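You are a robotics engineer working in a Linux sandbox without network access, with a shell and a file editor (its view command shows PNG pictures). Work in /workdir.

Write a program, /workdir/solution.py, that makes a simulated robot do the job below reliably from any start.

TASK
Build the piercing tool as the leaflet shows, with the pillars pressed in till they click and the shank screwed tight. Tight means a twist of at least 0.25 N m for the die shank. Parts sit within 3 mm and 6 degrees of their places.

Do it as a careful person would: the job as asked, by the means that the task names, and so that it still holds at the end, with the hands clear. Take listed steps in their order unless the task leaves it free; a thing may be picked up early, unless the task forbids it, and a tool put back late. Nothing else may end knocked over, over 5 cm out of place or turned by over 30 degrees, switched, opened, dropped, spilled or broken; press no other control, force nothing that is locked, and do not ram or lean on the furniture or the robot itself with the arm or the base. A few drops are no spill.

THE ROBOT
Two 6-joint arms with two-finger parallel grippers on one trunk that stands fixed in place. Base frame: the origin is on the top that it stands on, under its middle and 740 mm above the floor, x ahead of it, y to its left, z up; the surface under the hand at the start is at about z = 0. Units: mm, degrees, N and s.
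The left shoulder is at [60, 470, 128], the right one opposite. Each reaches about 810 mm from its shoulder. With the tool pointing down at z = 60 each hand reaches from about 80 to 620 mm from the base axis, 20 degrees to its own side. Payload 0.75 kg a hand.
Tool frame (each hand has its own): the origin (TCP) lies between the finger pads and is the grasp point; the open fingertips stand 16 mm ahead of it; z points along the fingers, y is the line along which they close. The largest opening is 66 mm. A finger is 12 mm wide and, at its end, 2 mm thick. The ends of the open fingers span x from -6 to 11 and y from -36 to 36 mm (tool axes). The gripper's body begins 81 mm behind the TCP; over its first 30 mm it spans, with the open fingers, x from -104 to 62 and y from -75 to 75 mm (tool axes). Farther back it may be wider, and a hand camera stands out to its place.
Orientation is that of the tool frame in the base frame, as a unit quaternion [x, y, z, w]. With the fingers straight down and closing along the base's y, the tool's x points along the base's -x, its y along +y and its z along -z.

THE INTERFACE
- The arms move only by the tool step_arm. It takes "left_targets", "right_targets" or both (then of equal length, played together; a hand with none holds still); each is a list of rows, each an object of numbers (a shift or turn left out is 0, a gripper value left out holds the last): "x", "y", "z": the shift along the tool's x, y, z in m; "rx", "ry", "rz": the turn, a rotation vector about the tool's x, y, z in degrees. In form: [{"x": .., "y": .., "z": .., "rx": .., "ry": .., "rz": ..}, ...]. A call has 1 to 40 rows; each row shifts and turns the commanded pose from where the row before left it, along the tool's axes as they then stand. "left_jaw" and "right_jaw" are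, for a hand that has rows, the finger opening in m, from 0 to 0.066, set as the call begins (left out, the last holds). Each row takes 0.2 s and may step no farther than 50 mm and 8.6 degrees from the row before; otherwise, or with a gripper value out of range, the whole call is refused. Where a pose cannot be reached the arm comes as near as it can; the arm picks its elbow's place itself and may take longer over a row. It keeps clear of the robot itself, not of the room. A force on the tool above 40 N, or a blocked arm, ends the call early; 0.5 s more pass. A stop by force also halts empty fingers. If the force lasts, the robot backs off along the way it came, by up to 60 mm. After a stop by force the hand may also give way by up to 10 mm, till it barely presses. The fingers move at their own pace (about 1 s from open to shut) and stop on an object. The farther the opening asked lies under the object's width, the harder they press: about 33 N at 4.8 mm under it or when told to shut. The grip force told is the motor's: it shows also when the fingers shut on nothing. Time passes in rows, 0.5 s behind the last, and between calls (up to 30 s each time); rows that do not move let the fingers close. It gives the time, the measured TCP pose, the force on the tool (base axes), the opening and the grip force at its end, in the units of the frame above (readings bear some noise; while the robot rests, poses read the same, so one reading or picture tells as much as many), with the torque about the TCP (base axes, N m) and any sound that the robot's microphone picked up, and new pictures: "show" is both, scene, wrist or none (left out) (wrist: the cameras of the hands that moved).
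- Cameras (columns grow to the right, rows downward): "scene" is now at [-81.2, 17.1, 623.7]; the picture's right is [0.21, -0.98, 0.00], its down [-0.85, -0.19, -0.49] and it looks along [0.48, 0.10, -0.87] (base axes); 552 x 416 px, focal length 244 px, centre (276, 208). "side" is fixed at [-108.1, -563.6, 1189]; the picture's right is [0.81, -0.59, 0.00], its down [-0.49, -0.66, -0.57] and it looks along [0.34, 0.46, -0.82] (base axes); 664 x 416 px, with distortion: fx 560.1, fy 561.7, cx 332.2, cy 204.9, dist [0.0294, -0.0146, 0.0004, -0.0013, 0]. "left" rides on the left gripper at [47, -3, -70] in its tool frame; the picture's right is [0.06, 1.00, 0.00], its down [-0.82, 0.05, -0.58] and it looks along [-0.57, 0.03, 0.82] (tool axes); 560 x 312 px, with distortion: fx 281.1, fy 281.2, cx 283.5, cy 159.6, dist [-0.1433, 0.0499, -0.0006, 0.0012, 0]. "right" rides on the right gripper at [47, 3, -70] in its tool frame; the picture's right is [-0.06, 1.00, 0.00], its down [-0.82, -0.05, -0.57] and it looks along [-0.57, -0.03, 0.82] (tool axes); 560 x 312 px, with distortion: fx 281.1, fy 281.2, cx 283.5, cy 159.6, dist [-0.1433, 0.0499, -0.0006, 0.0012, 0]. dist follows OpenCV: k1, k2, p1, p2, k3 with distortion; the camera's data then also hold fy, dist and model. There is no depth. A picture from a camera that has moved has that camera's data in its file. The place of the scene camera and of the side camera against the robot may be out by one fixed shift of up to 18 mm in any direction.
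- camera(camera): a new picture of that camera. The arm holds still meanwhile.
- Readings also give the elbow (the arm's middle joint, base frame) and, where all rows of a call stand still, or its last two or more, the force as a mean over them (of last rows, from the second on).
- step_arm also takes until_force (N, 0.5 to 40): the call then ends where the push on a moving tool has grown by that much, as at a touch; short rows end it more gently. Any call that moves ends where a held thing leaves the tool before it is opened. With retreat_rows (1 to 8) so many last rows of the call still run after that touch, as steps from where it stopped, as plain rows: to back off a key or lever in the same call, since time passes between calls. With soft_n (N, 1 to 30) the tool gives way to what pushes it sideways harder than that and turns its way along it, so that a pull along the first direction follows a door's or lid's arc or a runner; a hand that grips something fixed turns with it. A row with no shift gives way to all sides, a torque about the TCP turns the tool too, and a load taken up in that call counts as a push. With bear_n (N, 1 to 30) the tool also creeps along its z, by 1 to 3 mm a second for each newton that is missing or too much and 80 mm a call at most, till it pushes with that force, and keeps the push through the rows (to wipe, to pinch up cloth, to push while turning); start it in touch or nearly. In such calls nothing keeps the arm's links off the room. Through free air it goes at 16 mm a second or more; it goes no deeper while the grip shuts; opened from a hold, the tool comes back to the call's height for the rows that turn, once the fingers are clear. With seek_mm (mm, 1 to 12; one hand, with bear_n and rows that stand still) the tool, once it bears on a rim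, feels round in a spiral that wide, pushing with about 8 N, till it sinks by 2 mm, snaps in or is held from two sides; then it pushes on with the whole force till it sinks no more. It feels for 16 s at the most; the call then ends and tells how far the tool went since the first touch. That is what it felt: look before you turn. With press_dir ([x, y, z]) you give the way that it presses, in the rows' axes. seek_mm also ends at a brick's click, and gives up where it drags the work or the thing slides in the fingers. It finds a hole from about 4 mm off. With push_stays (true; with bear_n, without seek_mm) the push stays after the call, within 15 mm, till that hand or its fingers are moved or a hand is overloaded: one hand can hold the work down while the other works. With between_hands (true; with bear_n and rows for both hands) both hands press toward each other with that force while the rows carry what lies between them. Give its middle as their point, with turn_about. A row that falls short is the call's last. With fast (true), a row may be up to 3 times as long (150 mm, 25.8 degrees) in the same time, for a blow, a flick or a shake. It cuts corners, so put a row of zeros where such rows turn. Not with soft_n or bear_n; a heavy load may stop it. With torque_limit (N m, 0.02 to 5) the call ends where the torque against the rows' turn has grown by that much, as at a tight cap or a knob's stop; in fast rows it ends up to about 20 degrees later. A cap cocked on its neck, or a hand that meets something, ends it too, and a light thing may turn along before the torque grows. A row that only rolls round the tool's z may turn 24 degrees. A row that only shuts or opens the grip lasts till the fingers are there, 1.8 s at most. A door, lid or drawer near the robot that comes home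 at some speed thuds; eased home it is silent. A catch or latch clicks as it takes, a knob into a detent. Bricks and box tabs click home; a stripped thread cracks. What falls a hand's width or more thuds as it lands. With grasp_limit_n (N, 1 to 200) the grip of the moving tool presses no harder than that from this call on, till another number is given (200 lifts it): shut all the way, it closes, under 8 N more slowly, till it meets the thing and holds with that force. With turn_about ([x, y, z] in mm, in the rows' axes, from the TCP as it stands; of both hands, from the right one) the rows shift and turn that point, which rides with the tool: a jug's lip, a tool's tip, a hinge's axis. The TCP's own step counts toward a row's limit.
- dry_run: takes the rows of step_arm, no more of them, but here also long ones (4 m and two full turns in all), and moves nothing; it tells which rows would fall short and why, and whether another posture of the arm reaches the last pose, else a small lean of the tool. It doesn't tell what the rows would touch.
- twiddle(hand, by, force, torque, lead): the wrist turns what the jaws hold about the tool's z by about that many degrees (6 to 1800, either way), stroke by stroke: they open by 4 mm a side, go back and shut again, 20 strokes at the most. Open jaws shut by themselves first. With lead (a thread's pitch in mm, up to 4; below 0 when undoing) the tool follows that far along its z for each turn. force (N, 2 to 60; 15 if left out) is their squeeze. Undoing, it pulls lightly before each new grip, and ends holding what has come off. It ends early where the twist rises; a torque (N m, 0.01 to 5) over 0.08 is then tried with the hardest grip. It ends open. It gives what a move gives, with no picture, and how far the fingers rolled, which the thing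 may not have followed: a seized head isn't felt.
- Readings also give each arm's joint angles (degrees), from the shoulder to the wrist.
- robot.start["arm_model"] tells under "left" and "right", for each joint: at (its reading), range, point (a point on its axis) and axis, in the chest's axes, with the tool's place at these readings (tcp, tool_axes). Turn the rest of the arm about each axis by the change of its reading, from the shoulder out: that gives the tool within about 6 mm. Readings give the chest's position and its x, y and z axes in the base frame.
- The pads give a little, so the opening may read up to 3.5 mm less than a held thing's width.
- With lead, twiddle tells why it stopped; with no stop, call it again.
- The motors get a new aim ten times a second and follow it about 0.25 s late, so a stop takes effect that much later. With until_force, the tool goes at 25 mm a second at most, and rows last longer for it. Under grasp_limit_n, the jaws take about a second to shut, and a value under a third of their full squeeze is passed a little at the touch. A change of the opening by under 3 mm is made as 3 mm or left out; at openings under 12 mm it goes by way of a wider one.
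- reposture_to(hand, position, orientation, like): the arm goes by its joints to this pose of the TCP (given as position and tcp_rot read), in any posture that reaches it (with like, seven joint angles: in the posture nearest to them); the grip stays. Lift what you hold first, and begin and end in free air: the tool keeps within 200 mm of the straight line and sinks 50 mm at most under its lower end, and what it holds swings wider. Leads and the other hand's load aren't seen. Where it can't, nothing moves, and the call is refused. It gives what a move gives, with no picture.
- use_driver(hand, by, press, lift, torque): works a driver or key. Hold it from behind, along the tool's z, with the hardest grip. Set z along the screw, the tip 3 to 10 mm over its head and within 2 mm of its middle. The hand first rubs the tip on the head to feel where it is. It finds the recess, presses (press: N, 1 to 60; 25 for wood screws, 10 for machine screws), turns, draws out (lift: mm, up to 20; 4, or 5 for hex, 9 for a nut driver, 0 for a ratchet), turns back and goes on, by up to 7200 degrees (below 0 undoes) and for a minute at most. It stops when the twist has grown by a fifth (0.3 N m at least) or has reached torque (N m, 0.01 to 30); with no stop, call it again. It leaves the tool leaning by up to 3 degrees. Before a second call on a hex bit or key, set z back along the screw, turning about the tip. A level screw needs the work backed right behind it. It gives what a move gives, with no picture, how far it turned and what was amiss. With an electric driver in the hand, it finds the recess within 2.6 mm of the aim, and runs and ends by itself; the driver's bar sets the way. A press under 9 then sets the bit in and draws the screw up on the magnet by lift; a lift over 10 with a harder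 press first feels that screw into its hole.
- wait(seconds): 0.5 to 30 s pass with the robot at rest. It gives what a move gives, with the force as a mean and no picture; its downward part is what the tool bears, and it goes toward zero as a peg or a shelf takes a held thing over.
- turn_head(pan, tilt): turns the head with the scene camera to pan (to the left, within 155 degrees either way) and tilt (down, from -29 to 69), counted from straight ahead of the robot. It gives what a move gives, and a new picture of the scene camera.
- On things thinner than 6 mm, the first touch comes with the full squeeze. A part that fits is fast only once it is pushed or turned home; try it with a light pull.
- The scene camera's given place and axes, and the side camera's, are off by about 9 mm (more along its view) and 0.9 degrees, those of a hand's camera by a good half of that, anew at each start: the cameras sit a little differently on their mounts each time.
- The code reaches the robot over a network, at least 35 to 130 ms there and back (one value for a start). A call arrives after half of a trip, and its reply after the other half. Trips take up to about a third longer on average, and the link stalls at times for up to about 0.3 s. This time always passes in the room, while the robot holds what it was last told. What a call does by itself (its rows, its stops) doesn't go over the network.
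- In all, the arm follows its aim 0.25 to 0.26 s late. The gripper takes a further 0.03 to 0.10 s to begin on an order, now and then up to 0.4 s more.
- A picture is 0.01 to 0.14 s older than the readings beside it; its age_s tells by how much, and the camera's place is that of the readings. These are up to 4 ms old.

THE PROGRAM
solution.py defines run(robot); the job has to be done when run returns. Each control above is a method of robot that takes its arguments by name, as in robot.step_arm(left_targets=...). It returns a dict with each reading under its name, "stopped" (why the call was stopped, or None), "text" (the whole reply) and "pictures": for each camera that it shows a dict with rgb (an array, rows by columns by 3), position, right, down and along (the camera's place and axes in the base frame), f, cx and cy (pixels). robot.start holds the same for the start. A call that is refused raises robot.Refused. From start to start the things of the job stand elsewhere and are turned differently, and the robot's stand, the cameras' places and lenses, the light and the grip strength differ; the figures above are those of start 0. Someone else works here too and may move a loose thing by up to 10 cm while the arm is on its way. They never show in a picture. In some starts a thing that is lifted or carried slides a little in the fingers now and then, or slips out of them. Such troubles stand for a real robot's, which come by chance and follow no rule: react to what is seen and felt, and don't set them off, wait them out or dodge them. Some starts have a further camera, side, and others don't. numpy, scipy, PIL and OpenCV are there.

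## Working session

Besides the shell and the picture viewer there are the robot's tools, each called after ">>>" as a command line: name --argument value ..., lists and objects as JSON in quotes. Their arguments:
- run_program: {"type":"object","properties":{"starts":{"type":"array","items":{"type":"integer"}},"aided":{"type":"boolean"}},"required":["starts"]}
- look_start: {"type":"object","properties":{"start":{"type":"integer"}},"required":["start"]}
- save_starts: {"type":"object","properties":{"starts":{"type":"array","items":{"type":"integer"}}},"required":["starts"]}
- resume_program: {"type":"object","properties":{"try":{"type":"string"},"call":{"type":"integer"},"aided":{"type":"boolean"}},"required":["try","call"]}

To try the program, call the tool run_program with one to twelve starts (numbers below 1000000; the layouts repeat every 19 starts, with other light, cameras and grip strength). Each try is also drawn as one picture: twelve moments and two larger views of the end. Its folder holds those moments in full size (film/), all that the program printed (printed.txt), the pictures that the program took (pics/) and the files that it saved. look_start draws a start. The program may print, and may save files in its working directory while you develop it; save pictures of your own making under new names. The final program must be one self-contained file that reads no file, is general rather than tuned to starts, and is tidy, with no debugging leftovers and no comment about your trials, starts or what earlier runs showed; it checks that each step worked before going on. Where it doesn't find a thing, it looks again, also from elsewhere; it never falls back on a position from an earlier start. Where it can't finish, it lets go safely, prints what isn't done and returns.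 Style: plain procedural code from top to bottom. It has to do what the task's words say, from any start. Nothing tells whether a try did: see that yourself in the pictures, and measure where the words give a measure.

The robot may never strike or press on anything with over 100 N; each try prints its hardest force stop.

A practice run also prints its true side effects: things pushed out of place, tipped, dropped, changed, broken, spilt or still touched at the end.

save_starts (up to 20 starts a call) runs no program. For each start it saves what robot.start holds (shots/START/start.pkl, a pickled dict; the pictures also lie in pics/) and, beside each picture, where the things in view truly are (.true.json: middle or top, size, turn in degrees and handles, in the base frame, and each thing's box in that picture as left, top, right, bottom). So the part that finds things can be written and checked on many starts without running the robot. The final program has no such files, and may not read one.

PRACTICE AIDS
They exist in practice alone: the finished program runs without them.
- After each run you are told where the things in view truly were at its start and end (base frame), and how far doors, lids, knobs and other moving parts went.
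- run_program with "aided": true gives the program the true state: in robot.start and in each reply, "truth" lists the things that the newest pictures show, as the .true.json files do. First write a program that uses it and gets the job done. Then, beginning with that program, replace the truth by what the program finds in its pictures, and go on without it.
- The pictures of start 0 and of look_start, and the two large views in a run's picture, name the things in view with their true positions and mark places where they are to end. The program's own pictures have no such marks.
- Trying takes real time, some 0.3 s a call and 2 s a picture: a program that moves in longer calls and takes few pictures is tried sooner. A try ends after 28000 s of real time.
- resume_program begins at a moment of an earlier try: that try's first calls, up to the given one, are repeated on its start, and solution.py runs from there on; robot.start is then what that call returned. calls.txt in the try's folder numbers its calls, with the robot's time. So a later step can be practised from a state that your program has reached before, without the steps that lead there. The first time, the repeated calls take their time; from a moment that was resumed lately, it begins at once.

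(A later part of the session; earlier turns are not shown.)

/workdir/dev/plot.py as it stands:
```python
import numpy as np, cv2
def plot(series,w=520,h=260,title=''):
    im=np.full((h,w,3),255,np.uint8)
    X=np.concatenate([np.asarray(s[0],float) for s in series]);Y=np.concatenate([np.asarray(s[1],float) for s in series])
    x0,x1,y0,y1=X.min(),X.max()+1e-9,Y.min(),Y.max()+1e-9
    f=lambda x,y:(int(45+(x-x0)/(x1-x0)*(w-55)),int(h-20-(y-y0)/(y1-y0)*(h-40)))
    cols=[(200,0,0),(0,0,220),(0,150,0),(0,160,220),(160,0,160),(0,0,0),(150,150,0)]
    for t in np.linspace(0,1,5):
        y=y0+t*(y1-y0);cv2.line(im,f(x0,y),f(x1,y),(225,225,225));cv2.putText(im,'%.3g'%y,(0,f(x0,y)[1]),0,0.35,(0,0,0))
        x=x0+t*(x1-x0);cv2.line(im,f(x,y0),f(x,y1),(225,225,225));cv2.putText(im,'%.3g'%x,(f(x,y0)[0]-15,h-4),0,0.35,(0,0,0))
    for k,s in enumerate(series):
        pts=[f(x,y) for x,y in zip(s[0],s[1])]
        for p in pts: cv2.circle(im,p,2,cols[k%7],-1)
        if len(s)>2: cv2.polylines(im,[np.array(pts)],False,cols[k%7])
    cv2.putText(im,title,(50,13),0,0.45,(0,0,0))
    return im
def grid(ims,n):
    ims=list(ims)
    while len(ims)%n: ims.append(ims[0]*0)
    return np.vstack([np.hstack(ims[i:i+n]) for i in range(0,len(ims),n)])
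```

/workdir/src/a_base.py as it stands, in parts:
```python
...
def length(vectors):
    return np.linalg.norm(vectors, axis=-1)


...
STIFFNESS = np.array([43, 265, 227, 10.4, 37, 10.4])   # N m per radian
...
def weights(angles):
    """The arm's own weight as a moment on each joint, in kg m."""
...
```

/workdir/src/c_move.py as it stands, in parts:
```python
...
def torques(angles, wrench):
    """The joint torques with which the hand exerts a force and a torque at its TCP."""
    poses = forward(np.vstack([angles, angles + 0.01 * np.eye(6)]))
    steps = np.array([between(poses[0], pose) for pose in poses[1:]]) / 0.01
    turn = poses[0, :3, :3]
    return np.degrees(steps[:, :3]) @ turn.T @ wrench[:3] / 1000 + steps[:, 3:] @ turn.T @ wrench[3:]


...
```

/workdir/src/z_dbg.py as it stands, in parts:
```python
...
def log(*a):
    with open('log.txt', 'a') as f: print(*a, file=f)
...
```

```bash
cd /workdir/dev; cat > t.py <<'E'
for f in ('a_base','b_see','c_move'): exec(open(f'/workdir/src/{f}.py').read())
import pickle,json,glob
np.set_printoptions(suppress=True, precision=2, linewidth=220,sign=' ',floatmode='fixed')
L=pickle.load(open('../runs/012_start0/log.pkl','rb'))
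from plot import *
R={'left':[],'right':[]}
for l in L:
    if 'aim' in l:
        h=l['arm'];r=l['r'];w=-np.r_[r.get(h+'_mean force',r[h+'_wrist_force']),r[h+'_moment']]
        t=torques(l['q'],w);lead=l['aim']-l['q']+weights(l['q'])*[0,1.1,1.3,0,2,0]
        e=np.array(r[h+'_elbow'])-[60,470 if h=='left' else -470,128]
        if l['held']!='block': R[h].append((t,lead))
        if 34<=l['n']<=44 or 68<=l['n']<=77: print(l['n'],'lead',lead,'tau/K',np.degrees(t/STIFFNESS),'q1',l['q'][:2],np.degrees([np.arctan2(e[1],e[0]),np.arctan2(length(e[:2]),e[2])]),r['time'])
ims=[]
for h in R:
    A=np.array(R[h])
    for j in range(6): ims.append(plot([(A[:,0,j],A[:,1,j])],title=f'{h} {j} lead vs torque'))
cv2.imwrite('../v/a.png',grid(ims,3))
E
python t.py
```

```text
34 lead [ 0.39 -1.27  0.36 -0.29  0.02  0.28] tau/K [ 0.16  0.04  0.35  0.28  2.11  0.22] q1 [ 59.11  59.77] [ 59.10  59.76] 84.1
36 lead [ 0.36 -1.23  0.10 -0.19 -0.21  0.48] tau/K [-1.06 -0.09  0.15 -1.53  1.27  0.04] q1 [ 59.18  59.57] [ 59.11  59.52] 86.5
37 lead [ 0.12 -0.46 -1.14  0.24  0.58  0.16] tau/K [ 0.37 -0.12 -0.03  0.87  0.22  0.27] q1 [ 59.18  59.22] [ 59.18  59.37] 88.1
38 lead [-0.17  0.26 -0.30  0.03 -0.19 -0.27] tau/K [-0.25 -0.16 -0.32 -0.10 -1.55 -0.17] q1 [ 59.15  59.96] [ 59.20  60.06] 89.4
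39 lead [-0.11 -1.27  0.28 -0.24 -0.01  0.10] tau/K [ 0.14  0.07  0.36  0.00  2.05 -0.18] q1 [ 59.13  59.80] [ 59.26  59.74] 90.8
40 lead [ 0.15 -1.27 -0.44  0.14 -0.08 -0.22] tau/K [ 0.30 -0.20 -0.15  0.43 -0.23  0.21] q1 [ 59.16  59.62] [ 59.29  59.58] 92.3
41 lead [ 0.10 -1.04  0.11  0.17  0.16 -0.20] tau/K [ 0.30  0.08  0.33  0.32  1.89 -0.27] q1 [ 59.18  59.36] [ 59.17  59.52] 93.7
42 lead [-0.17  0.27 -0.32 -0.19 -0.09  0.02] tau/K [-0.21 -0.20 -0.41 -0.14 -1.95 -0.23] q1 [ 59.15  59.66] [ 59.28  59.77] 95.1
43 lead [-0.12 -0.81  0.68 -0.02 -0.59  0.14] tau/K [ 0.11 -0.12 -0.14  0.09 -0.44  0.09] q1 [ 59.16  59.84] [ 59.06  59.78] 96.6
44 lead [-0.16 -1.33  1.29  0.05 -0.86  0.22] tau/K [-0.11  0.02  0.21  0.12  1.30  0.25] q1 [ 59.13  59.88] [ 59.06  59.78] 98.2
68 lead [-0.25  0.28  0.47 -0.16 -0.29  0.08] tau/K [-0.63  0.07  0.05 -0.69 -0.05  0.18] q1 [-53.38  26.32] [-53.32  26.35] 146.4
70 lead [ 0.38  0.25  0.27 -0.30 -0.17  0.65] tau/K [-0.04  0.11  0.12  0.00  0.18  0.17] q1 [-53.34  26.68] [-53.26  26.69] 149.0
71 lead [ 0.32  0.02 -0.53 -0.11  0.12  0.30] tau/K [ 0.29 -0.14 -0.28  0.43 -0.78  0.16] q1 [-53.16  26.69] [-53.26  26.69] 150.3
72 lead [-0.15 -0.43 -0.48 -0.35 -0.11  0.29] tau/K [-0.05 -0.16 -0.19 -0.02 -0.42 -0.19] q1 [-53.14  26.66] [-53.26  26.69] 151.7
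73 lead [-0.02 -0.32 -0.01  0.16 -0.26  0.20] tau/K [ 0.06  0.02  0.10  0.14  0.29  0.18] q1 [-53.50  26.69] [-53.26  26.69] 153.1
74 lead [ 0.24 -0.78  0.40  0.20 -0.14 -0.36] tau/K [ 0.06 -0.04  0.14  0.17  0.63  0.08] q1 [-53.05  26.68] [-53.26  26.69] 154.6
75 lead [-0.22 -1.00  0.28 -0.14 -0.16 -0.01] tau/K [ 0.03 -0.04  0.18 -0.18  0.86 -0.28] q1 [-53.13  26.56] [-53.26  26.69] 156.0
76 lead [-0.22  0.25 -0.38 -0.01 -0.23  0.19] tau/K [ 0.02 -0.10 -0.30  0.30 -0.87  0.27] q1 [-53.19  26.66] [-53.26  26.69] 157.3
77 lead [-0.18  0.32  0.29 -0.19  0.03  0.21] tau/K [-0.08  0.17  0.16  0.10  0.21  0.19] q1 [-53.24  26.85] [-53.24  26.93] 158.9
```

View /workdir/v/a.png

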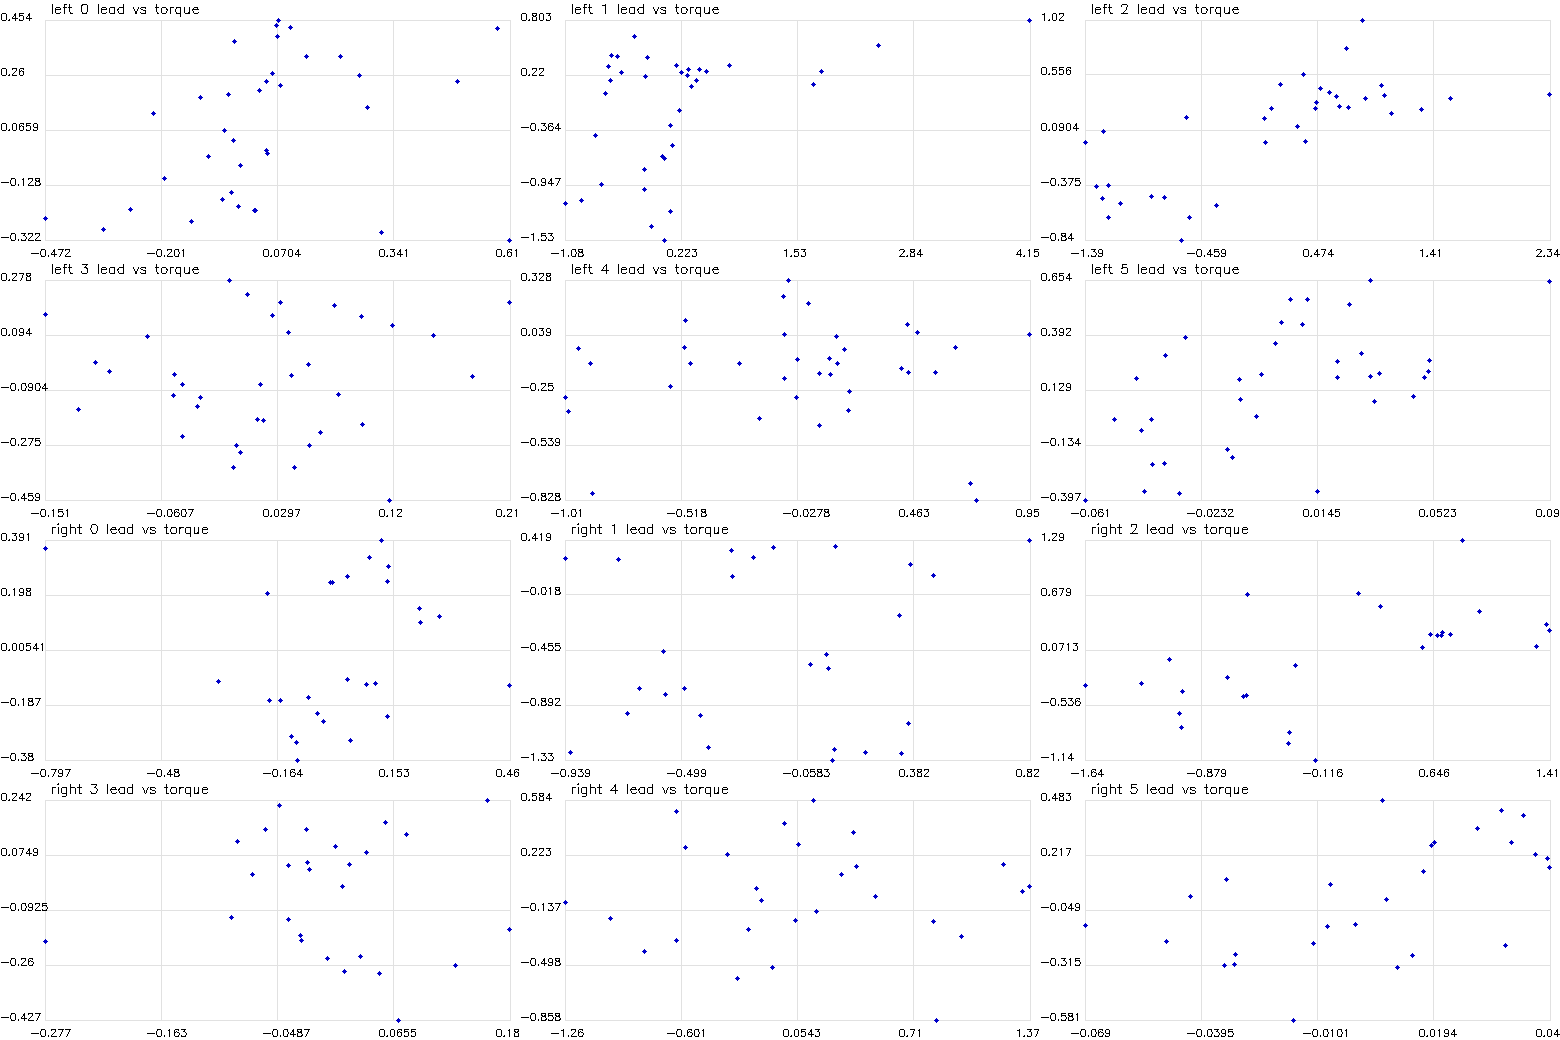

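```bash
cd /workdir; ls; ls src dev runs; wc -l src/*; cat src/a_base.py
```

```text
__pycache__
dev
pics
runs
shots
solution.py
src
start0
v
dev:
build.sh
e1.py
f1.py
f2.py
geo.py
kin.py
lib0.py
m1.pkl
m1.py
m2.pkl
m2.py
m3.py
plot.py
t.py
vis0.py

runs:
002_start1
003_start3
004_start3
005_start3
006_start0
006_start3
007_start0
008_start1
009_start1
010_start2
011_start0
012_start0

src:
a_base.py
b_see.py
c_move.py
d_plan.py
t1.py
z_dbg.py
  309 src/a_base.py
  286 src/b_see.py
  177 src/c_move.py
  130 src/d_plan.py
   55 src/t1.py
   82 src/z_dbg.py
 1039 total
"""Builds the piercing tool with two soft, loosely calibrated arms.

Every hand picture is matched against edge models of the parts. One Kalman
filter turns these matches into the parts' poses and the arms' own errors.
Lengths are in mm and angles in degrees; poses are 4 x 4 matrices.
"""
import cv2
import numpy as np
from scipy.spatial.transform import Rotation

X, Y, Z = 0, 1, 2
BOTH = (1, -1)


class Record:
    """A plain bundle of named values."""

    def __init__(self, **values):
        self.__dict__.update(values)


class Trouble(Exception):
    """A step did not work out."""


world = Record()


# ---------------------------------------------------------------- poses

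def shift(x=0.0, y=0.0, z=0.0):
    pose = np.zeros(np.broadcast(x, y, z).shape + (4, 4)) + np.eye(4)
    pose[..., X, 3], pose[..., Y, 3], pose[..., Z, 3] = x, y, z
    return pose


def about(axis, degrees):
    angle = np.radians(degrees)
    i, j = (axis + 1) % 3, (axis + 2) % 3
    pose = np.zeros(np.shape(angle) + (4, 4)) + np.eye(4)
    pose[..., i, i] = pose[..., j, j] = np.cos(angle)
    pose[..., j, i], pose[..., i, j] = np.sin(angle), -np.sin(angle)
    return pose


def twist(step):
    """The pose for a shift followed by a rotation vector."""
    pose = shift(*step[:3])
    pose[:3, :3] = cv2.Rodrigues(np.radians(np.array(step[3:], float)))[0]
    return pose


def between(a, b):
    """The twist, in the axes of pose a, that leads to pose b."""
    pose = inverse(a) @ b
    return np.r_[pose[:3, 3], Rotation.from_matrix(pose[:3, :3]).as_rotvec(degrees=True)]


def inverse(pose):
    return np.linalg.inv(pose)


def carry(pose, points):
    return np.asarray(points) @ np.swapaxes(pose[..., :3, :3], -1, -2) + pose[..., None, :3, 3]


def adjoint(pose):
    """Restates a small twist of a frame in the axes in which `pose` gives it."""
    turn, place = pose[:3, :3], pose[:3, 3]
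    lever = np.radians(np.cross(place, turn.T).T)
    return np.block([[turn, lever], [np.zeros((3, 3)), turn]])


def length(vectors):
    return np.linalg.norm(vectors, axis=-1)


def heading(pose):
    return np.degrees(np.arctan2(pose[..., Y, X], pose[..., X, X]))


def lean(pose):
    return np.degrees(np.arccos(np.clip(pose[..., Z, Z], -1, 1)))


# ---------------------------------------------------------------- the parts

def slab(half_x, half_y, low, high, corner=0.0):
    return Record(round=False, half=np.array([half_x, half_y]),
                  low=low, high=high, corner=corner)


def rod(radius, low, high, top_bevel=0.0, foot_bevel=0.0):
    return Record(round=True, radius=radius, low=low, high=high,
                  top_bevel=top_bevel, foot_bevel=foot_bevel)


def pair(x, y, radius, z):
    return [(side * x, side * y, radius, z) for side in BOTH]


def kind(solids, holes, width=0.0, tips=0.0):
    """`width` is what the fingers grip, `tips` how far above the foot they end."""
    return Record(solids=solids, holes=holes, width=width, tips=tips,
                  height=max(solid.high for solid in solids),
                  round=all(solid.round for solid in solids),
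                  radius=max(s.radius if s.round else length(s.half) for s in solids))


KINDS = {
    'shoe': kind([slab(92, 42, 0, 24, 8)], pair(64, 0, 9.3, 24) + pair(32, 12, 5.3, 24)),
    'rack': kind([slab(68, 42, 0, 22, 4)],
                 [(x, side * 23, radius, 22) for side in BOTH
                  for x, radius in ((0, 6.0), (48, 10.0), (-48, 4.7))]),
    'dowel': kind([rod(5, 0, 50, 1.2, 1.2)], [], 10, 29),
    'block': kind([slab(42, 25, 0, 16, 3)], pair(15, 0, 8.4, 16) + pair(32, 12, 5.5, 16), 50, 3),
    'button': kind([rod(8, 0, 22, 1.3)], [(0, 0, 4.3, 22)], 16, 11),
    'bridge': kind([slab(42, 25, 8, 16.5, 3)],
                   pair(15, 0, 4.6, 16.5) + pair(32, 12, 5.4, 16.5), 50, 3),
    'pillar': kind([rod(9, 0, 100, 2.9, 1.5)], [], 18, 54),
    'spring': kind([rod(15.2, 0, 40)], [(0, 0, 9.5, 40)], 30, 16),
    'bush': kind([rod(16, 0, 4.2), rod(12.3, 4.2, 23, 1.2)], [(0, 0, 9.4, 23)], 25, 7),
    'plate': kind([slab(83, 25, 0, 12, 5), rod(5, 12, 34, 1)],
                  pair(64, 0, 13.1, 12) + pair(15, 0, 4.45, 12), 50, 2),
    'punch': kind([rod(3.9, 0, 30), rod(6.4, 30, 38)], [], 13, 22),
    'shank': kind([rod(22.5, 0, 8), rod(13, 8, 42, 2)], [], 26, 18),
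}
PARTS = (['shoe', 'rack', 'block', 'bridge', 'plate', 'shank']
         + ['dowel', 'button', 'pillar', 'spring', 'bush', 'punch'] * 2)


# ---------------------------------------------------------------- the arms

UPPER_ARM, FOREARM, HAND = 305.85, 300.0, 199.7
LOWEST = np.array([-170, -85, 15, -100, 15, -168])
HIGHEST = np.array([170, 78, 150, 100, 120, 168])
STIFFNESS = np.array([43, 265, 227, 10.4, 37, 10.4])   # N m per radian

# An arm's errors: joint zeros, mounting, tool, a part that varies from place
# to place, sag under its own weight, and the lengths of its two long links.
ZERO, BASE, TOOL, LOCAL, FLEX, LINK = (slice(*ends) for ends in (
    (0, 6), (6, 12), (12, 18), (18, 24), (24, 27), (27, 29)))
ARM_DOUBT = np.array([1.2, 1.2, 1.2, 3, 1.5, 1.5] + [4] * 3 + [0.5] * 3 + [0.8] * 3 + [0.3] * 3
                     + [0.6] * 3 + [0.15, 0.15, 0.4] + [0.6, 2, 2] + [2, 2])


def forward(angles, links=(0, 0)):
    """The hand's pose from the shoulder. Elbow angles count from straight."""
    waist, shoulder, elbow, roll, pitch, spin = np.moveaxis(angles, -1, 0)
    return (about(Z, waist) @ about(Y, shoulder) @ shift(z=UPPER_ARM + links[0])
            @ about(Y, elbow) @ shift(z=FOREARM + links[1])
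            @ about(Z, roll) @ about(Y, pitch) @ about(Z, spin) @ shift(z=HAND))


def backward(pose, links=(0, 0)):
    """Joint angles for a pose from the shoulder; too far off, the elbow is straight."""
    upper, fore = UPPER_ARM + links[0], FOREARM + links[1]
    x, y, z = np.moveaxis(pose[..., :3, 3] - HAND * pose[..., :3, Z], -1, 0)
    elbow = np.arccos(np.clip((x * x + y * y + z * z - upper ** 2 - fore ** 2)
                              / (2 * upper * fore), -1, 1))
    shoulder = (np.arctan2(np.hypot(x, y), z)
                - np.arctan2(fore * np.sin(elbow), upper + fore * np.cos(elbow)))
    waist = np.arctan2(y, x)
    wrist = about(Y, -np.degrees(shoulder + elbow)) @ about(Z, -np.degrees(waist)) @ pose
    return np.degrees(np.stack([waist, shoulder, elbow,
                                np.arctan2(wrist[..., Y, Z], wrist[..., X, Z]),
                                np.arccos(np.clip(wrist[..., Z, Z], -1, 1)),
                                np.arctan2(wrist[..., Z, Y], -wrist[..., Z, X])], -1))


def weights(angles):
    """The arm's own weight as a moment on each joint, in kg m."""
    _, shoulder, elbow, roll, pitch, _ = np.radians(np.moveaxis(angles, -1, 0))
    fore = shoulder + elbow
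    hand = 0.072 * (np.sin(fore) * np.cos(pitch) + np.cos(fore) * np.sin(pitch) * np.cos(roll))
    on_elbow = 0.375 * np.sin(fore) + hand
    none = 0 * hand
    return np.stack([none, 0.667 * np.sin(shoulder) + on_elbow, on_elbow, none, hand, none], -1)


def sag(errors, angles):
    flex = np.zeros(6)
    flex[[1, 2, 4]] = errors[FLEX]
    return errors[ZERO] + flex * weights(angles)


def hand_pose(arm, angles=None, errors=None):
    """Where the hand truly is at these readings of the motors."""
    angles = arm.angles if angles is None else angles
    errors = arm.errors if errors is None else errors
    true = angles
    for _ in range(3):
        true = angles + sag(errors, true)
    return (arm.shoulder @ twist(errors[BASE]) @ forward(true, errors[LINK])
            @ twist(errors[TOOL] + errors[LOCAL]))


def angles_for(arm, poses):
    """The readings of the motors at which the hand truly has these poses."""
    errors = arm.errors
    true = backward(inverse(arm.shoulder @ twist(errors[BASE])) @ poses
                    @ inverse(twist(errors[TOOL] + errors[LOCAL])), errors[LINK])
    return true - sag(errors, true)


def within_reach(angles, spare=0.0):
    return ((angles > LOWEST + spare) & (angles < HIGHEST - spare)).all(-1)


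# ---------------------------------------------------------------- the filter

def set_up(robot):
    world.robot = robot
    world.random = np.random.default_rng(0)
    world.arms, world.parts, world.clutter = [], [], []
    size = len(ARM_DOUBT)
    for number, name in enumerate(('left', 'right')):
        world.arms.append(Record(
            name=name, side=BOTH[number], shoulder=shift(60, 470 * BOTH[number], 128),
            slot=np.arange(size) + number * size, errors=np.zeros(size), last_look=None,
            held=None, play=np.zeros((6, 2)), play_doubt=np.tile(np.diag([0.09, 0.02]), (6, 1, 1))))
    for number, name in enumerate(PARTS):
        world.parts.append(Record(name=name, kind=KINDS[name], pose=None, on=None, built=False,
                                  slot=np.arange(6) + 2 * size + 6 * number))
    world.shoe, world.rack = world.parts[:2]
    world.doubt = np.diag(np.r_[ARM_DOUBT, ARM_DOUBT, np.ones(6 * len(PARTS))] ** 2)
    take_in(robot.start)
    for arm in world.arms:
        reading = arm.shoulder @ forward(arm.angles)
        arm.camera = inverse(reading) @ camera_pose(robot.start['pictures'][arm.name])


def take_in(reply):
    world.reply = reply
    for arm in world.arms:
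        pose = shift(*reply[arm.name + '_position'])
        pose[:3, :3] = Rotation.from_quat(reply[arm.name + '_tcp_rot']).as_matrix()
        arm.angles = backward(inverse(arm.shoulder) @ pose)
        arm.opening = reply[arm.name + '_grip_width']
        arm.force = np.array(reply.get(arm.name + '_mean force', reply[arm.name + '_wrist_force']))


def pose_of(thing):
    """The pose of a part or a hand in the base frame; None stands for the table."""
    if thing is None:
        return np.eye(4)
    return hand_pose(thing) if thing in world.arms else pose_of(thing.on) @ thing.pose


def slope_of(thing):
    """How the filter's state moves a part or a hand, as a twist in its own axes."""
    slope = np.zeros((6, len(world.doubt)))
    if thing in world.arms:
        pose = hand_pose(thing)
        for index, step in zip(thing.slot, 0.01 * np.eye(len(thing.slot))):
            slope[:, index] = between(pose, hand_pose(thing, errors=thing.errors + step)) / 0.01
    elif thing is not None:
        slope = adjoint(inverse(thing.pose)) @ slope_of(thing.on)
        slope[:, thing.slot] += np.eye(6)
    return slope


def placed_parts():
    return [part for part in world.parts if part.pose is not None]


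def put(part, on, pose, doubt):
    """Forgets what was known of a part and gives it a new pose on its carrier."""
    part.on, part.pose = on, pose
    world.doubt[part.slot] = world.doubt[:, part.slot] = 0
    loosen(part, doubt)


def loosen(part, doubt):
    world.doubt[part.slot, part.slot] += np.square(doubt)


def hand_over(part, carrier):
    """From now on the part moves with another carrier; it stays where it is."""
    pose = inverse(pose_of(carrier)) @ pose_of(part)
    change = np.eye(len(world.doubt))
    change[part.slot] = slope_of(part) - adjoint(inverse(pose)) @ slope_of(carrier)
    world.doubt = change @ world.doubt @ change.T
    part.on, part.pose = carrier, pose


def learn(slope, before, found, after):
    """Takes in that a twist with covariance `before` was `found` with covariance `after`."""
    gain = np.linalg.solve(before, slope @ world.doubt).T
    step = gain @ found
    world.doubt -= gain @ (before - after) @ gain.T
    world.doubt = (world.doubt + world.doubt.T) / 2
    for arm in world.arms:
        arm.errors = arm.errors + step[arm.slot]
    for part in placed_parts():
        part.pose = part.pose @ twist(step[part.slot])


def forget_local_error(arm):
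    """An arm's local error fades with the way that it has gone."""
    if arm.last_look is not None:
        way = length((arm.angles - arm.last_look) / [25, 25, 40, 50, 50, 90])
        keep, slot = np.exp(-way), arm.slot[LOCAL]
        arm.errors[LOCAL] *= keep
        world.doubt[slot] *= keep
        world.doubt[:, slot] *= keep
        world.doubt[slot, slot] += (1 - keep ** 2) * ARM_DOUBT[LOCAL] ** 2
    arm.last_look = arm.angles
```

```bash
cd /workdir; cat src/b_see.py
```

```text
# ---------------------------------------------------------------- edges in pictures

def camera_pose(picture):
    pose = shift(*picture['position'])
    axes = np.array([picture['right'], picture['down'], picture['along']]).T
    pose[:3, :3] = Rotation.from_matrix(axes).as_matrix()
    return pose


def make_view(picture):
    image = cv2.GaussianBlur(picture['rgb'].astype(np.float32), (0, 0), 0.6) + 12
    return Record(image=image, free=np.ones(image.shape[:2], np.uint8), ridges=None,
                  focus=np.array([picture['f'], picture.get('fy', picture['f'])]),
                  centre=np.array([picture['cx'], picture['cy']]),
                  lens=np.array(picture.get('dist', np.zeros(5))))


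def project(view, points):
    """Pixels of points that are given in the camera's axes."""
    depth = np.maximum(points[..., Z], 5)
    x, y = points[..., X] / depth, points[..., Y] / depth
    k1, k2, p1, p2, _ = view.lens
    r = np.minimum(x * x + y * y, 3)
    bend = 1 + r * (k1 + k2 * r)
    return np.stack([x * bend + 2 * p1 * x * y + p2 * (r + 2 * x * x),
                     y * bend + 2 * p2 * x * y + p1 * (r + 2 * y * y)], -1) * view.focus + view.centre


def sample(image, pixels):
    pixels = pixels.astype(np.float32)
    return cv2.remap(image, pixels[..., 0], pixels[..., 1], cv2.INTER_LINEAR,
                     borderMode=cv2.BORDER_REPLICATE)


def in_sight(view, pixels):
    size = np.array(view.free.shape[::-1])
    at = np.clip(pixels, 0, size - 1).round().astype(int)
    return ((pixels > 3) & (pixels < size - 4)).all(-1) & (view.free[at[..., 1], at[..., 0]] > 0)


def ring(x, y, radius, z, count=24):
    """Points of an edge, each with its direction."""
    angle = (np.arange(count) + 0.5) * 2 * np.pi / count
    cos, sin, none = np.cos(angle), np.sin(angle), np.zeros(count)
    return np.c_[x + radius * cos, y + radius * sin, z + none, -sin, cos, none]


def line(a, b):
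    a, way = np.array(a, float), np.subtract(b, a)
    count = int(np.clip(2 * np.sqrt(length(way)), 4, 22))
    steps = (np.arange(count)[:, None] + 0.5) / count
    return np.c_[a + steps * way, np.tile(way / length(way), (count, 1))]


def edges_of(shape, eye):
    """The edges of a part, and its outline as seen from `eye`."""
    edges = [ring(*hole) for hole in shape.holes]
    for solid in shape.solids:
        if solid.round:
            top, foot = solid.high - solid.top_bevel, solid.low + solid.foot_bevel
            edges += [ring(0, 0, solid.radius, top), ring(0, 0, solid.radius, foot)]
            if solid.top_bevel:
                edges.append(ring(0, 0, solid.radius - solid.top_bevel, solid.high))
            spread = np.arccos(min(1, solid.radius / length(eye[:2])))
            for side in BOTH:
                angle = np.arctan2(eye[Y], eye[X]) + side * spread
                x, y = solid.radius * np.cos(angle), solid.radius * np.sin(angle)
                edges.append(line((x, y, foot), (x, y, top)))
        else:
            (x, y), corner = solid.half, solid.corner
            for z in (solid.low, solid.high):
                for side in BOTH:
                    edges += [line((corner - x, side * y, z), (x - corner, side * y, z)),
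                              line((side * x, corner - y, z), (side * x, y - corner, z))]
    return np.vstack(edges)


def hidden_by(shape, points, eye, grow):
    """Whether the part lies between the eye and each point (both in its axes)."""
    rays = eye - points
    rays[abs(rays) < 1e-9] = 1e-9
    hidden = np.zeros(len(points), bool)
    for solid in shape.solids:
        if solid.round:
            bounds = [(Z, solid.low + 0.8 * solid.foot_bevel, solid.high - 0.8 * solid.top_bevel)]
        else:
            bounds = [(Z, solid.low, solid.high)] + [(a, -solid.half[a], solid.half[a]) for a in (X, Y)]
        enter, leave = 0.0, 1.0
        for axis, low, high in bounds:
            ends = (np.array([[low - grow], [high + grow]]) - points[:, axis]) / rays[:, axis]
            enter, leave = np.maximum(enter, ends.min(0)), np.minimum(leave, ends.max(0))
        hit = enter < leave
        if solid.round:
            at, way = points[:, :2], rays[:, :2]
            nearest = np.clip(-(at * way).sum(1) / (way * way).sum(1), enter, leave)
            hit &= length(at + nearest[:, None] * way) < solid.radius + grow
        hidden |= hit
    return hidden


def visible_edges(view, shape, pose, others):
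    """Edge points that the camera sees. Poses are in the camera's axes."""
    eye = inverse(pose)[:3, 3]
    edges = edges_of(shape, eye)
    edges = edges[~hidden_by(shape, edges[:, :3], eye, -0.25)]
    points = carry(pose, edges[:, :3])
    seen = (points[:, Z] > 20) & in_sight(view, project(view, points))
    for other, other_pose in others:
        if seen.any():
            into = inverse(other_pose)
            seen[seen] = ~hidden_by(other, carry(into, points[seen]), into[:3, 3], -0.1)
    return edges[seen]


def in_picture(view, edges, pose):
    """Pixels and normals of edge points, and how a twist of the pose moves them."""
    points = edges[:, :3]
    nudges = ([points, points + 0.01 * edges[:, 3:]] + [points + 0.01 * axis for axis in np.eye(3)]
              + [points + np.radians(0.01) * np.cross(axis, points) for axis in np.eye(3)])
    pixels = project(view, carry(pose, np.array(nudges)))
    moves = (pixels[1:] - pixels[0]) / 0.01
    normals = moves[0][:, ::-1] * [1, -1] / (length(moves[0])[:, None] + 1e-9)
    return pixels[0], normals, moves[1:]


def contrast(change):
    """The strength of a change in colour; a change of hue counts more than one of light."""
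    grey = change.mean(-1)
    return np.sqrt(grey ** 2 + 6 * np.square(change - grey[..., None]).mean(-1))


def nearest_edges(view, pixels, normals, blur):
    """How far along each normal the picture has an edge, and how clear it is."""
    reach = np.ceil(2.5 * blur) + 1
    steps = np.arange(-reach, reach + 0.1, 0.5)
    colours = sample(view.image, pixels[:, None] + steps[:, None] * normals[:, None])
    middle = len(steps) // 2
    light = colours[:, middle - 4:middle + 5].mean(1)[:, None]
    ridge = contrast((colours[:, 2:] - colours[:, :-2]) / light)
    before, here, after, steps = ridge[:, :-2], ridge[:, 1:-1], ridge[:, 2:], steps[2:-2]
    score = ((here >= after) & (here > before)) * np.minimum(here, 0.12)
    score = score * np.exp(-0.5 * (steps / (1.3 * blur)) ** 2)
    best = np.arange(len(pixels)), score.argmax(1)
    bend = np.minimum(before[best] - 2 * here[best] + after[best], -1e-9)
    offsets = steps[best[1]] + 0.25 * np.clip((before[best] - after[best]) / bend, -1, 1)
    return offsets, (score[best] > 0) * np.clip((here[best] - 0.012) / 0.06, 0, 1)


def ridges_of(view):
    """Maps of edge strength, one for each of eight directions."""
    if view.ridges is None:
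        light = np.log(view.image)
        across, down = (cv2.Sobel(light, cv2.CV_32F, *order) / 8 for order in ((1, 0), (0, 1)))
        maps = [contrast(across * np.float32(np.cos(a)) + down * np.float32(np.sin(a)))
                for a in np.arange(8) * np.pi / 8]
        view.ridges = np.array([cv2.GaussianBlur(np.minimum(m, 0.07) / 0.07 * view.free, (0, 0), 1.0)
                                for m in maps])
    return view.ridges


def rough_fit(view, edges, pose, doubt):
    """The best of a narrowing cloud of twists drawn from the covariance `doubt`."""
    pixels, normals, moves = in_picture(view, edges, pose)
    ridges = ridges_of(view)
    way = np.round(np.arctan2(normals[:, 1], normals[:, 0]) * 8 / np.pi).astype(int) % 8
    root = np.linalg.cholesky(doubt)
    cloud = np.zeros((1, 6))
    for spread, count in ((1.3, 2400), (0.35, 40), (0.12, 30), (0.04, 20)):
        cloud = np.repeat(cloud, count, 0)
        cloud += spread * world.random.standard_normal(cloud.shape)
        at = pixels + np.tensordot(cloud @ root.T, moves, 1)
        at = np.clip(at, 0, np.array(view.free.shape[::-1]) - 1).round().astype(int)
        score = ridges[way, at[..., 1], at[..., 0]].mean(1) - 0.003 * np.square(cloud).sum(1)
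        cloud = cloud[np.argsort(-score)[:20]]
    return root @ cloud[0]


def fine_fit(view, edges, pose, doubt, step, blurs):
    """Pulls the edges onto the picture's: the twist, its covariance and the share that fit."""
    prior = np.linalg.inv(doubt)
    for blur in blurs:
        pixels, normals, moves = in_picture(view, edges, pose @ twist(step))
        offsets, clear = nearest_edges(view, pixels, normals, blur)
        slope = (moves * normals).sum(-1).T
        change = np.zeros(6)
        for _ in range(4):
            miss = offsets - slope @ change
            weight = clear / (1 + (miss / (0.6 * blur)) ** 2) ** 2 / (0.9 * blur) ** 2
            known = slope.T @ (weight[:, None] * slope) + prior
            change = np.linalg.solve(known, slope.T @ (weight * offsets) - prior @ step)
        step = step + change
    return step, np.linalg.inv(known), float(np.mean(clear * (abs(miss) < 0.9)))


def fit_part(view, shape, pose, doubt, others):
    """Finds a part near its expected pose in the camera's axes; None if too little shows."""
    edges = visible_edges(view, shape, pose, others)
    if len(edges) < 16:
        return None
    moves = in_picture(view, edges, pose)[2]
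    spread = np.sqrt(np.einsum('inp,ij,jnp->', moves, doubt, moves) / len(edges) / 2)
    step, blurs = np.zeros(6), (2, 1.5, 1, 1)
    if spread > 1.5:
        step = rough_fit(view, edges, pose, doubt)
        step = fine_fit(view, edges, pose, doubt, step, (3, 2, 1.5) if spread > 6 else (1.5,))[0]
        edges, blurs = visible_edges(view, shape, pose @ twist(step), others), (1.5, 1, 1)
        if len(edges) < 16:
            return None
    step, after, share = fine_fit(view, edges, pose, doubt, step, blurs)
    return Record(step=step, after=after, share=share, count=len(edges), spread=spread,
                  surprise=np.sqrt(step @ np.linalg.solve(doubt, step)))


# ---------------------------------------------------------------- the hand cameras

# Corners of a finger, from its inner face: tip, far edge and outer edge.
TIP_NEAR, TIP_FAR, TIP_OUTER = (8.4, 0, 14.8), (-1.4, 0, 14.8), (8.4, 2.3, 14.8)
FAR_EDGE, OUTER_EDGE = (-14.25, 3.55, -21.2), (14.8, 15.2, -16.2)
PAD_X, TIP_Z = 3.0, 15.5
FIT_NOISE = np.diag(np.square([0.12, 0.12, 0.2, 0.12, 0.12, 0.06]))


def on_finger(points, side, opening):
    return (np.array(points, float) + [0, opening / 2, 0]) * [1, side, 1]


def find_fingers(arm, picture):
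    """Finds the camera's true place on the hand from the fingers' dark outline."""
    view = make_view(picture)
    outline = ((TIP_NEAR, TIP_FAR), (TIP_FAR, FAR_EDGE), (OUTER_EDGE, TIP_OUTER))
    edges = np.vstack([line(*on_finger(ends, side, arm.opening)[::-side])
                       for side in BOTH for ends in outline])
    pose = inverse(arm.camera)
    normals = in_picture(view, edges, pose)[1]
    trials = np.mgrid[-12:12.1, -12:12.1, -24:24.1:1.5].reshape(3, -1).T
    pixels = project(view, carry(pose, edges[:, :3]) + trials[:, None])
    light = cv2.GaussianBlur(np.log(view.image.mean(2)), (0, 0), 2)
    rise = sample(light, pixels + 1.5 * normals) - sample(light, pixels - 1.5 * normals)
    pose = shift(*trials[np.clip(rise, -0.1, 0.5).mean(1).argmax()]) @ pose
    doubt = np.diag(np.square([5, 5, 5, 0.3, 0.3, 0.3]))
    step, _, share = fine_fit(view, edges, pose, doubt, np.zeros(6), (3, 2, 1.5, 1, 1))
    return inverse(pose @ twist(step)), share


def hand_view(arm, picture):
    """A hand camera's view, with the fingers masked out."""
    view = make_view(picture)
    outline = [(-23, 6, -45), FAR_EDGE, TIP_FAR, TIP_NEAR, TIP_OUTER, OUTER_EDGE,
               (14.8, 45, -16.2), (14.8, 110, -16.2), (-70, 160, -45), (-70, 6, -65)]
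    for side in BOTH:
        pixels = project(view, carry(inverse(arm.camera), on_finger(outline, side, arm.opening)))
        cv2.fillPoly(view.free, [pixels.round().astype(np.int32)], 0)
    view.free = cv2.erode(view.free, np.ones((5, 5), np.uint8))
    return view


def study(arm, view):
    """Matches all parts that should be in view, and notes for each how well it fits."""
    forget_local_error(arm)
    hand_slope = slope_of(arm)
    for part in world.parts:
        part.fit = None
    for part in sorted(placed_parts(), key=lambda p: (p.on is not arm, -p.kind.radius)):
        into = inverse(hand_pose(arm) @ arm.camera)
        pose = into @ pose_of(part)
        if len(visible_edges(view, part.kind, pose, [])) < 16:
            continue
        others = [(other.kind, into @ pose_of(other)) for other in placed_parts() if other is not part]
        slope = slope_of(part) - adjoint(inverse(arm.camera @ pose)) @ hand_slope
        doubt = slope @ world.doubt @ slope.T + FIT_NOISE
        part.fit = fit_part(view, part.kind, pose, doubt, others)
        if was_seen(part):
            learn(slope, doubt, part.fit.step, part.fit.after)


def was_seen(part):
    return part.fit is not None and part.fit.share > 0.42 and part.fit.surprise < 6


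def look(arm):
    send(arm, [arm.aim], show='wrist')
    view = hand_view(arm, world.reply['pictures'][arm.name])
    study(arm, view)
    return view
```

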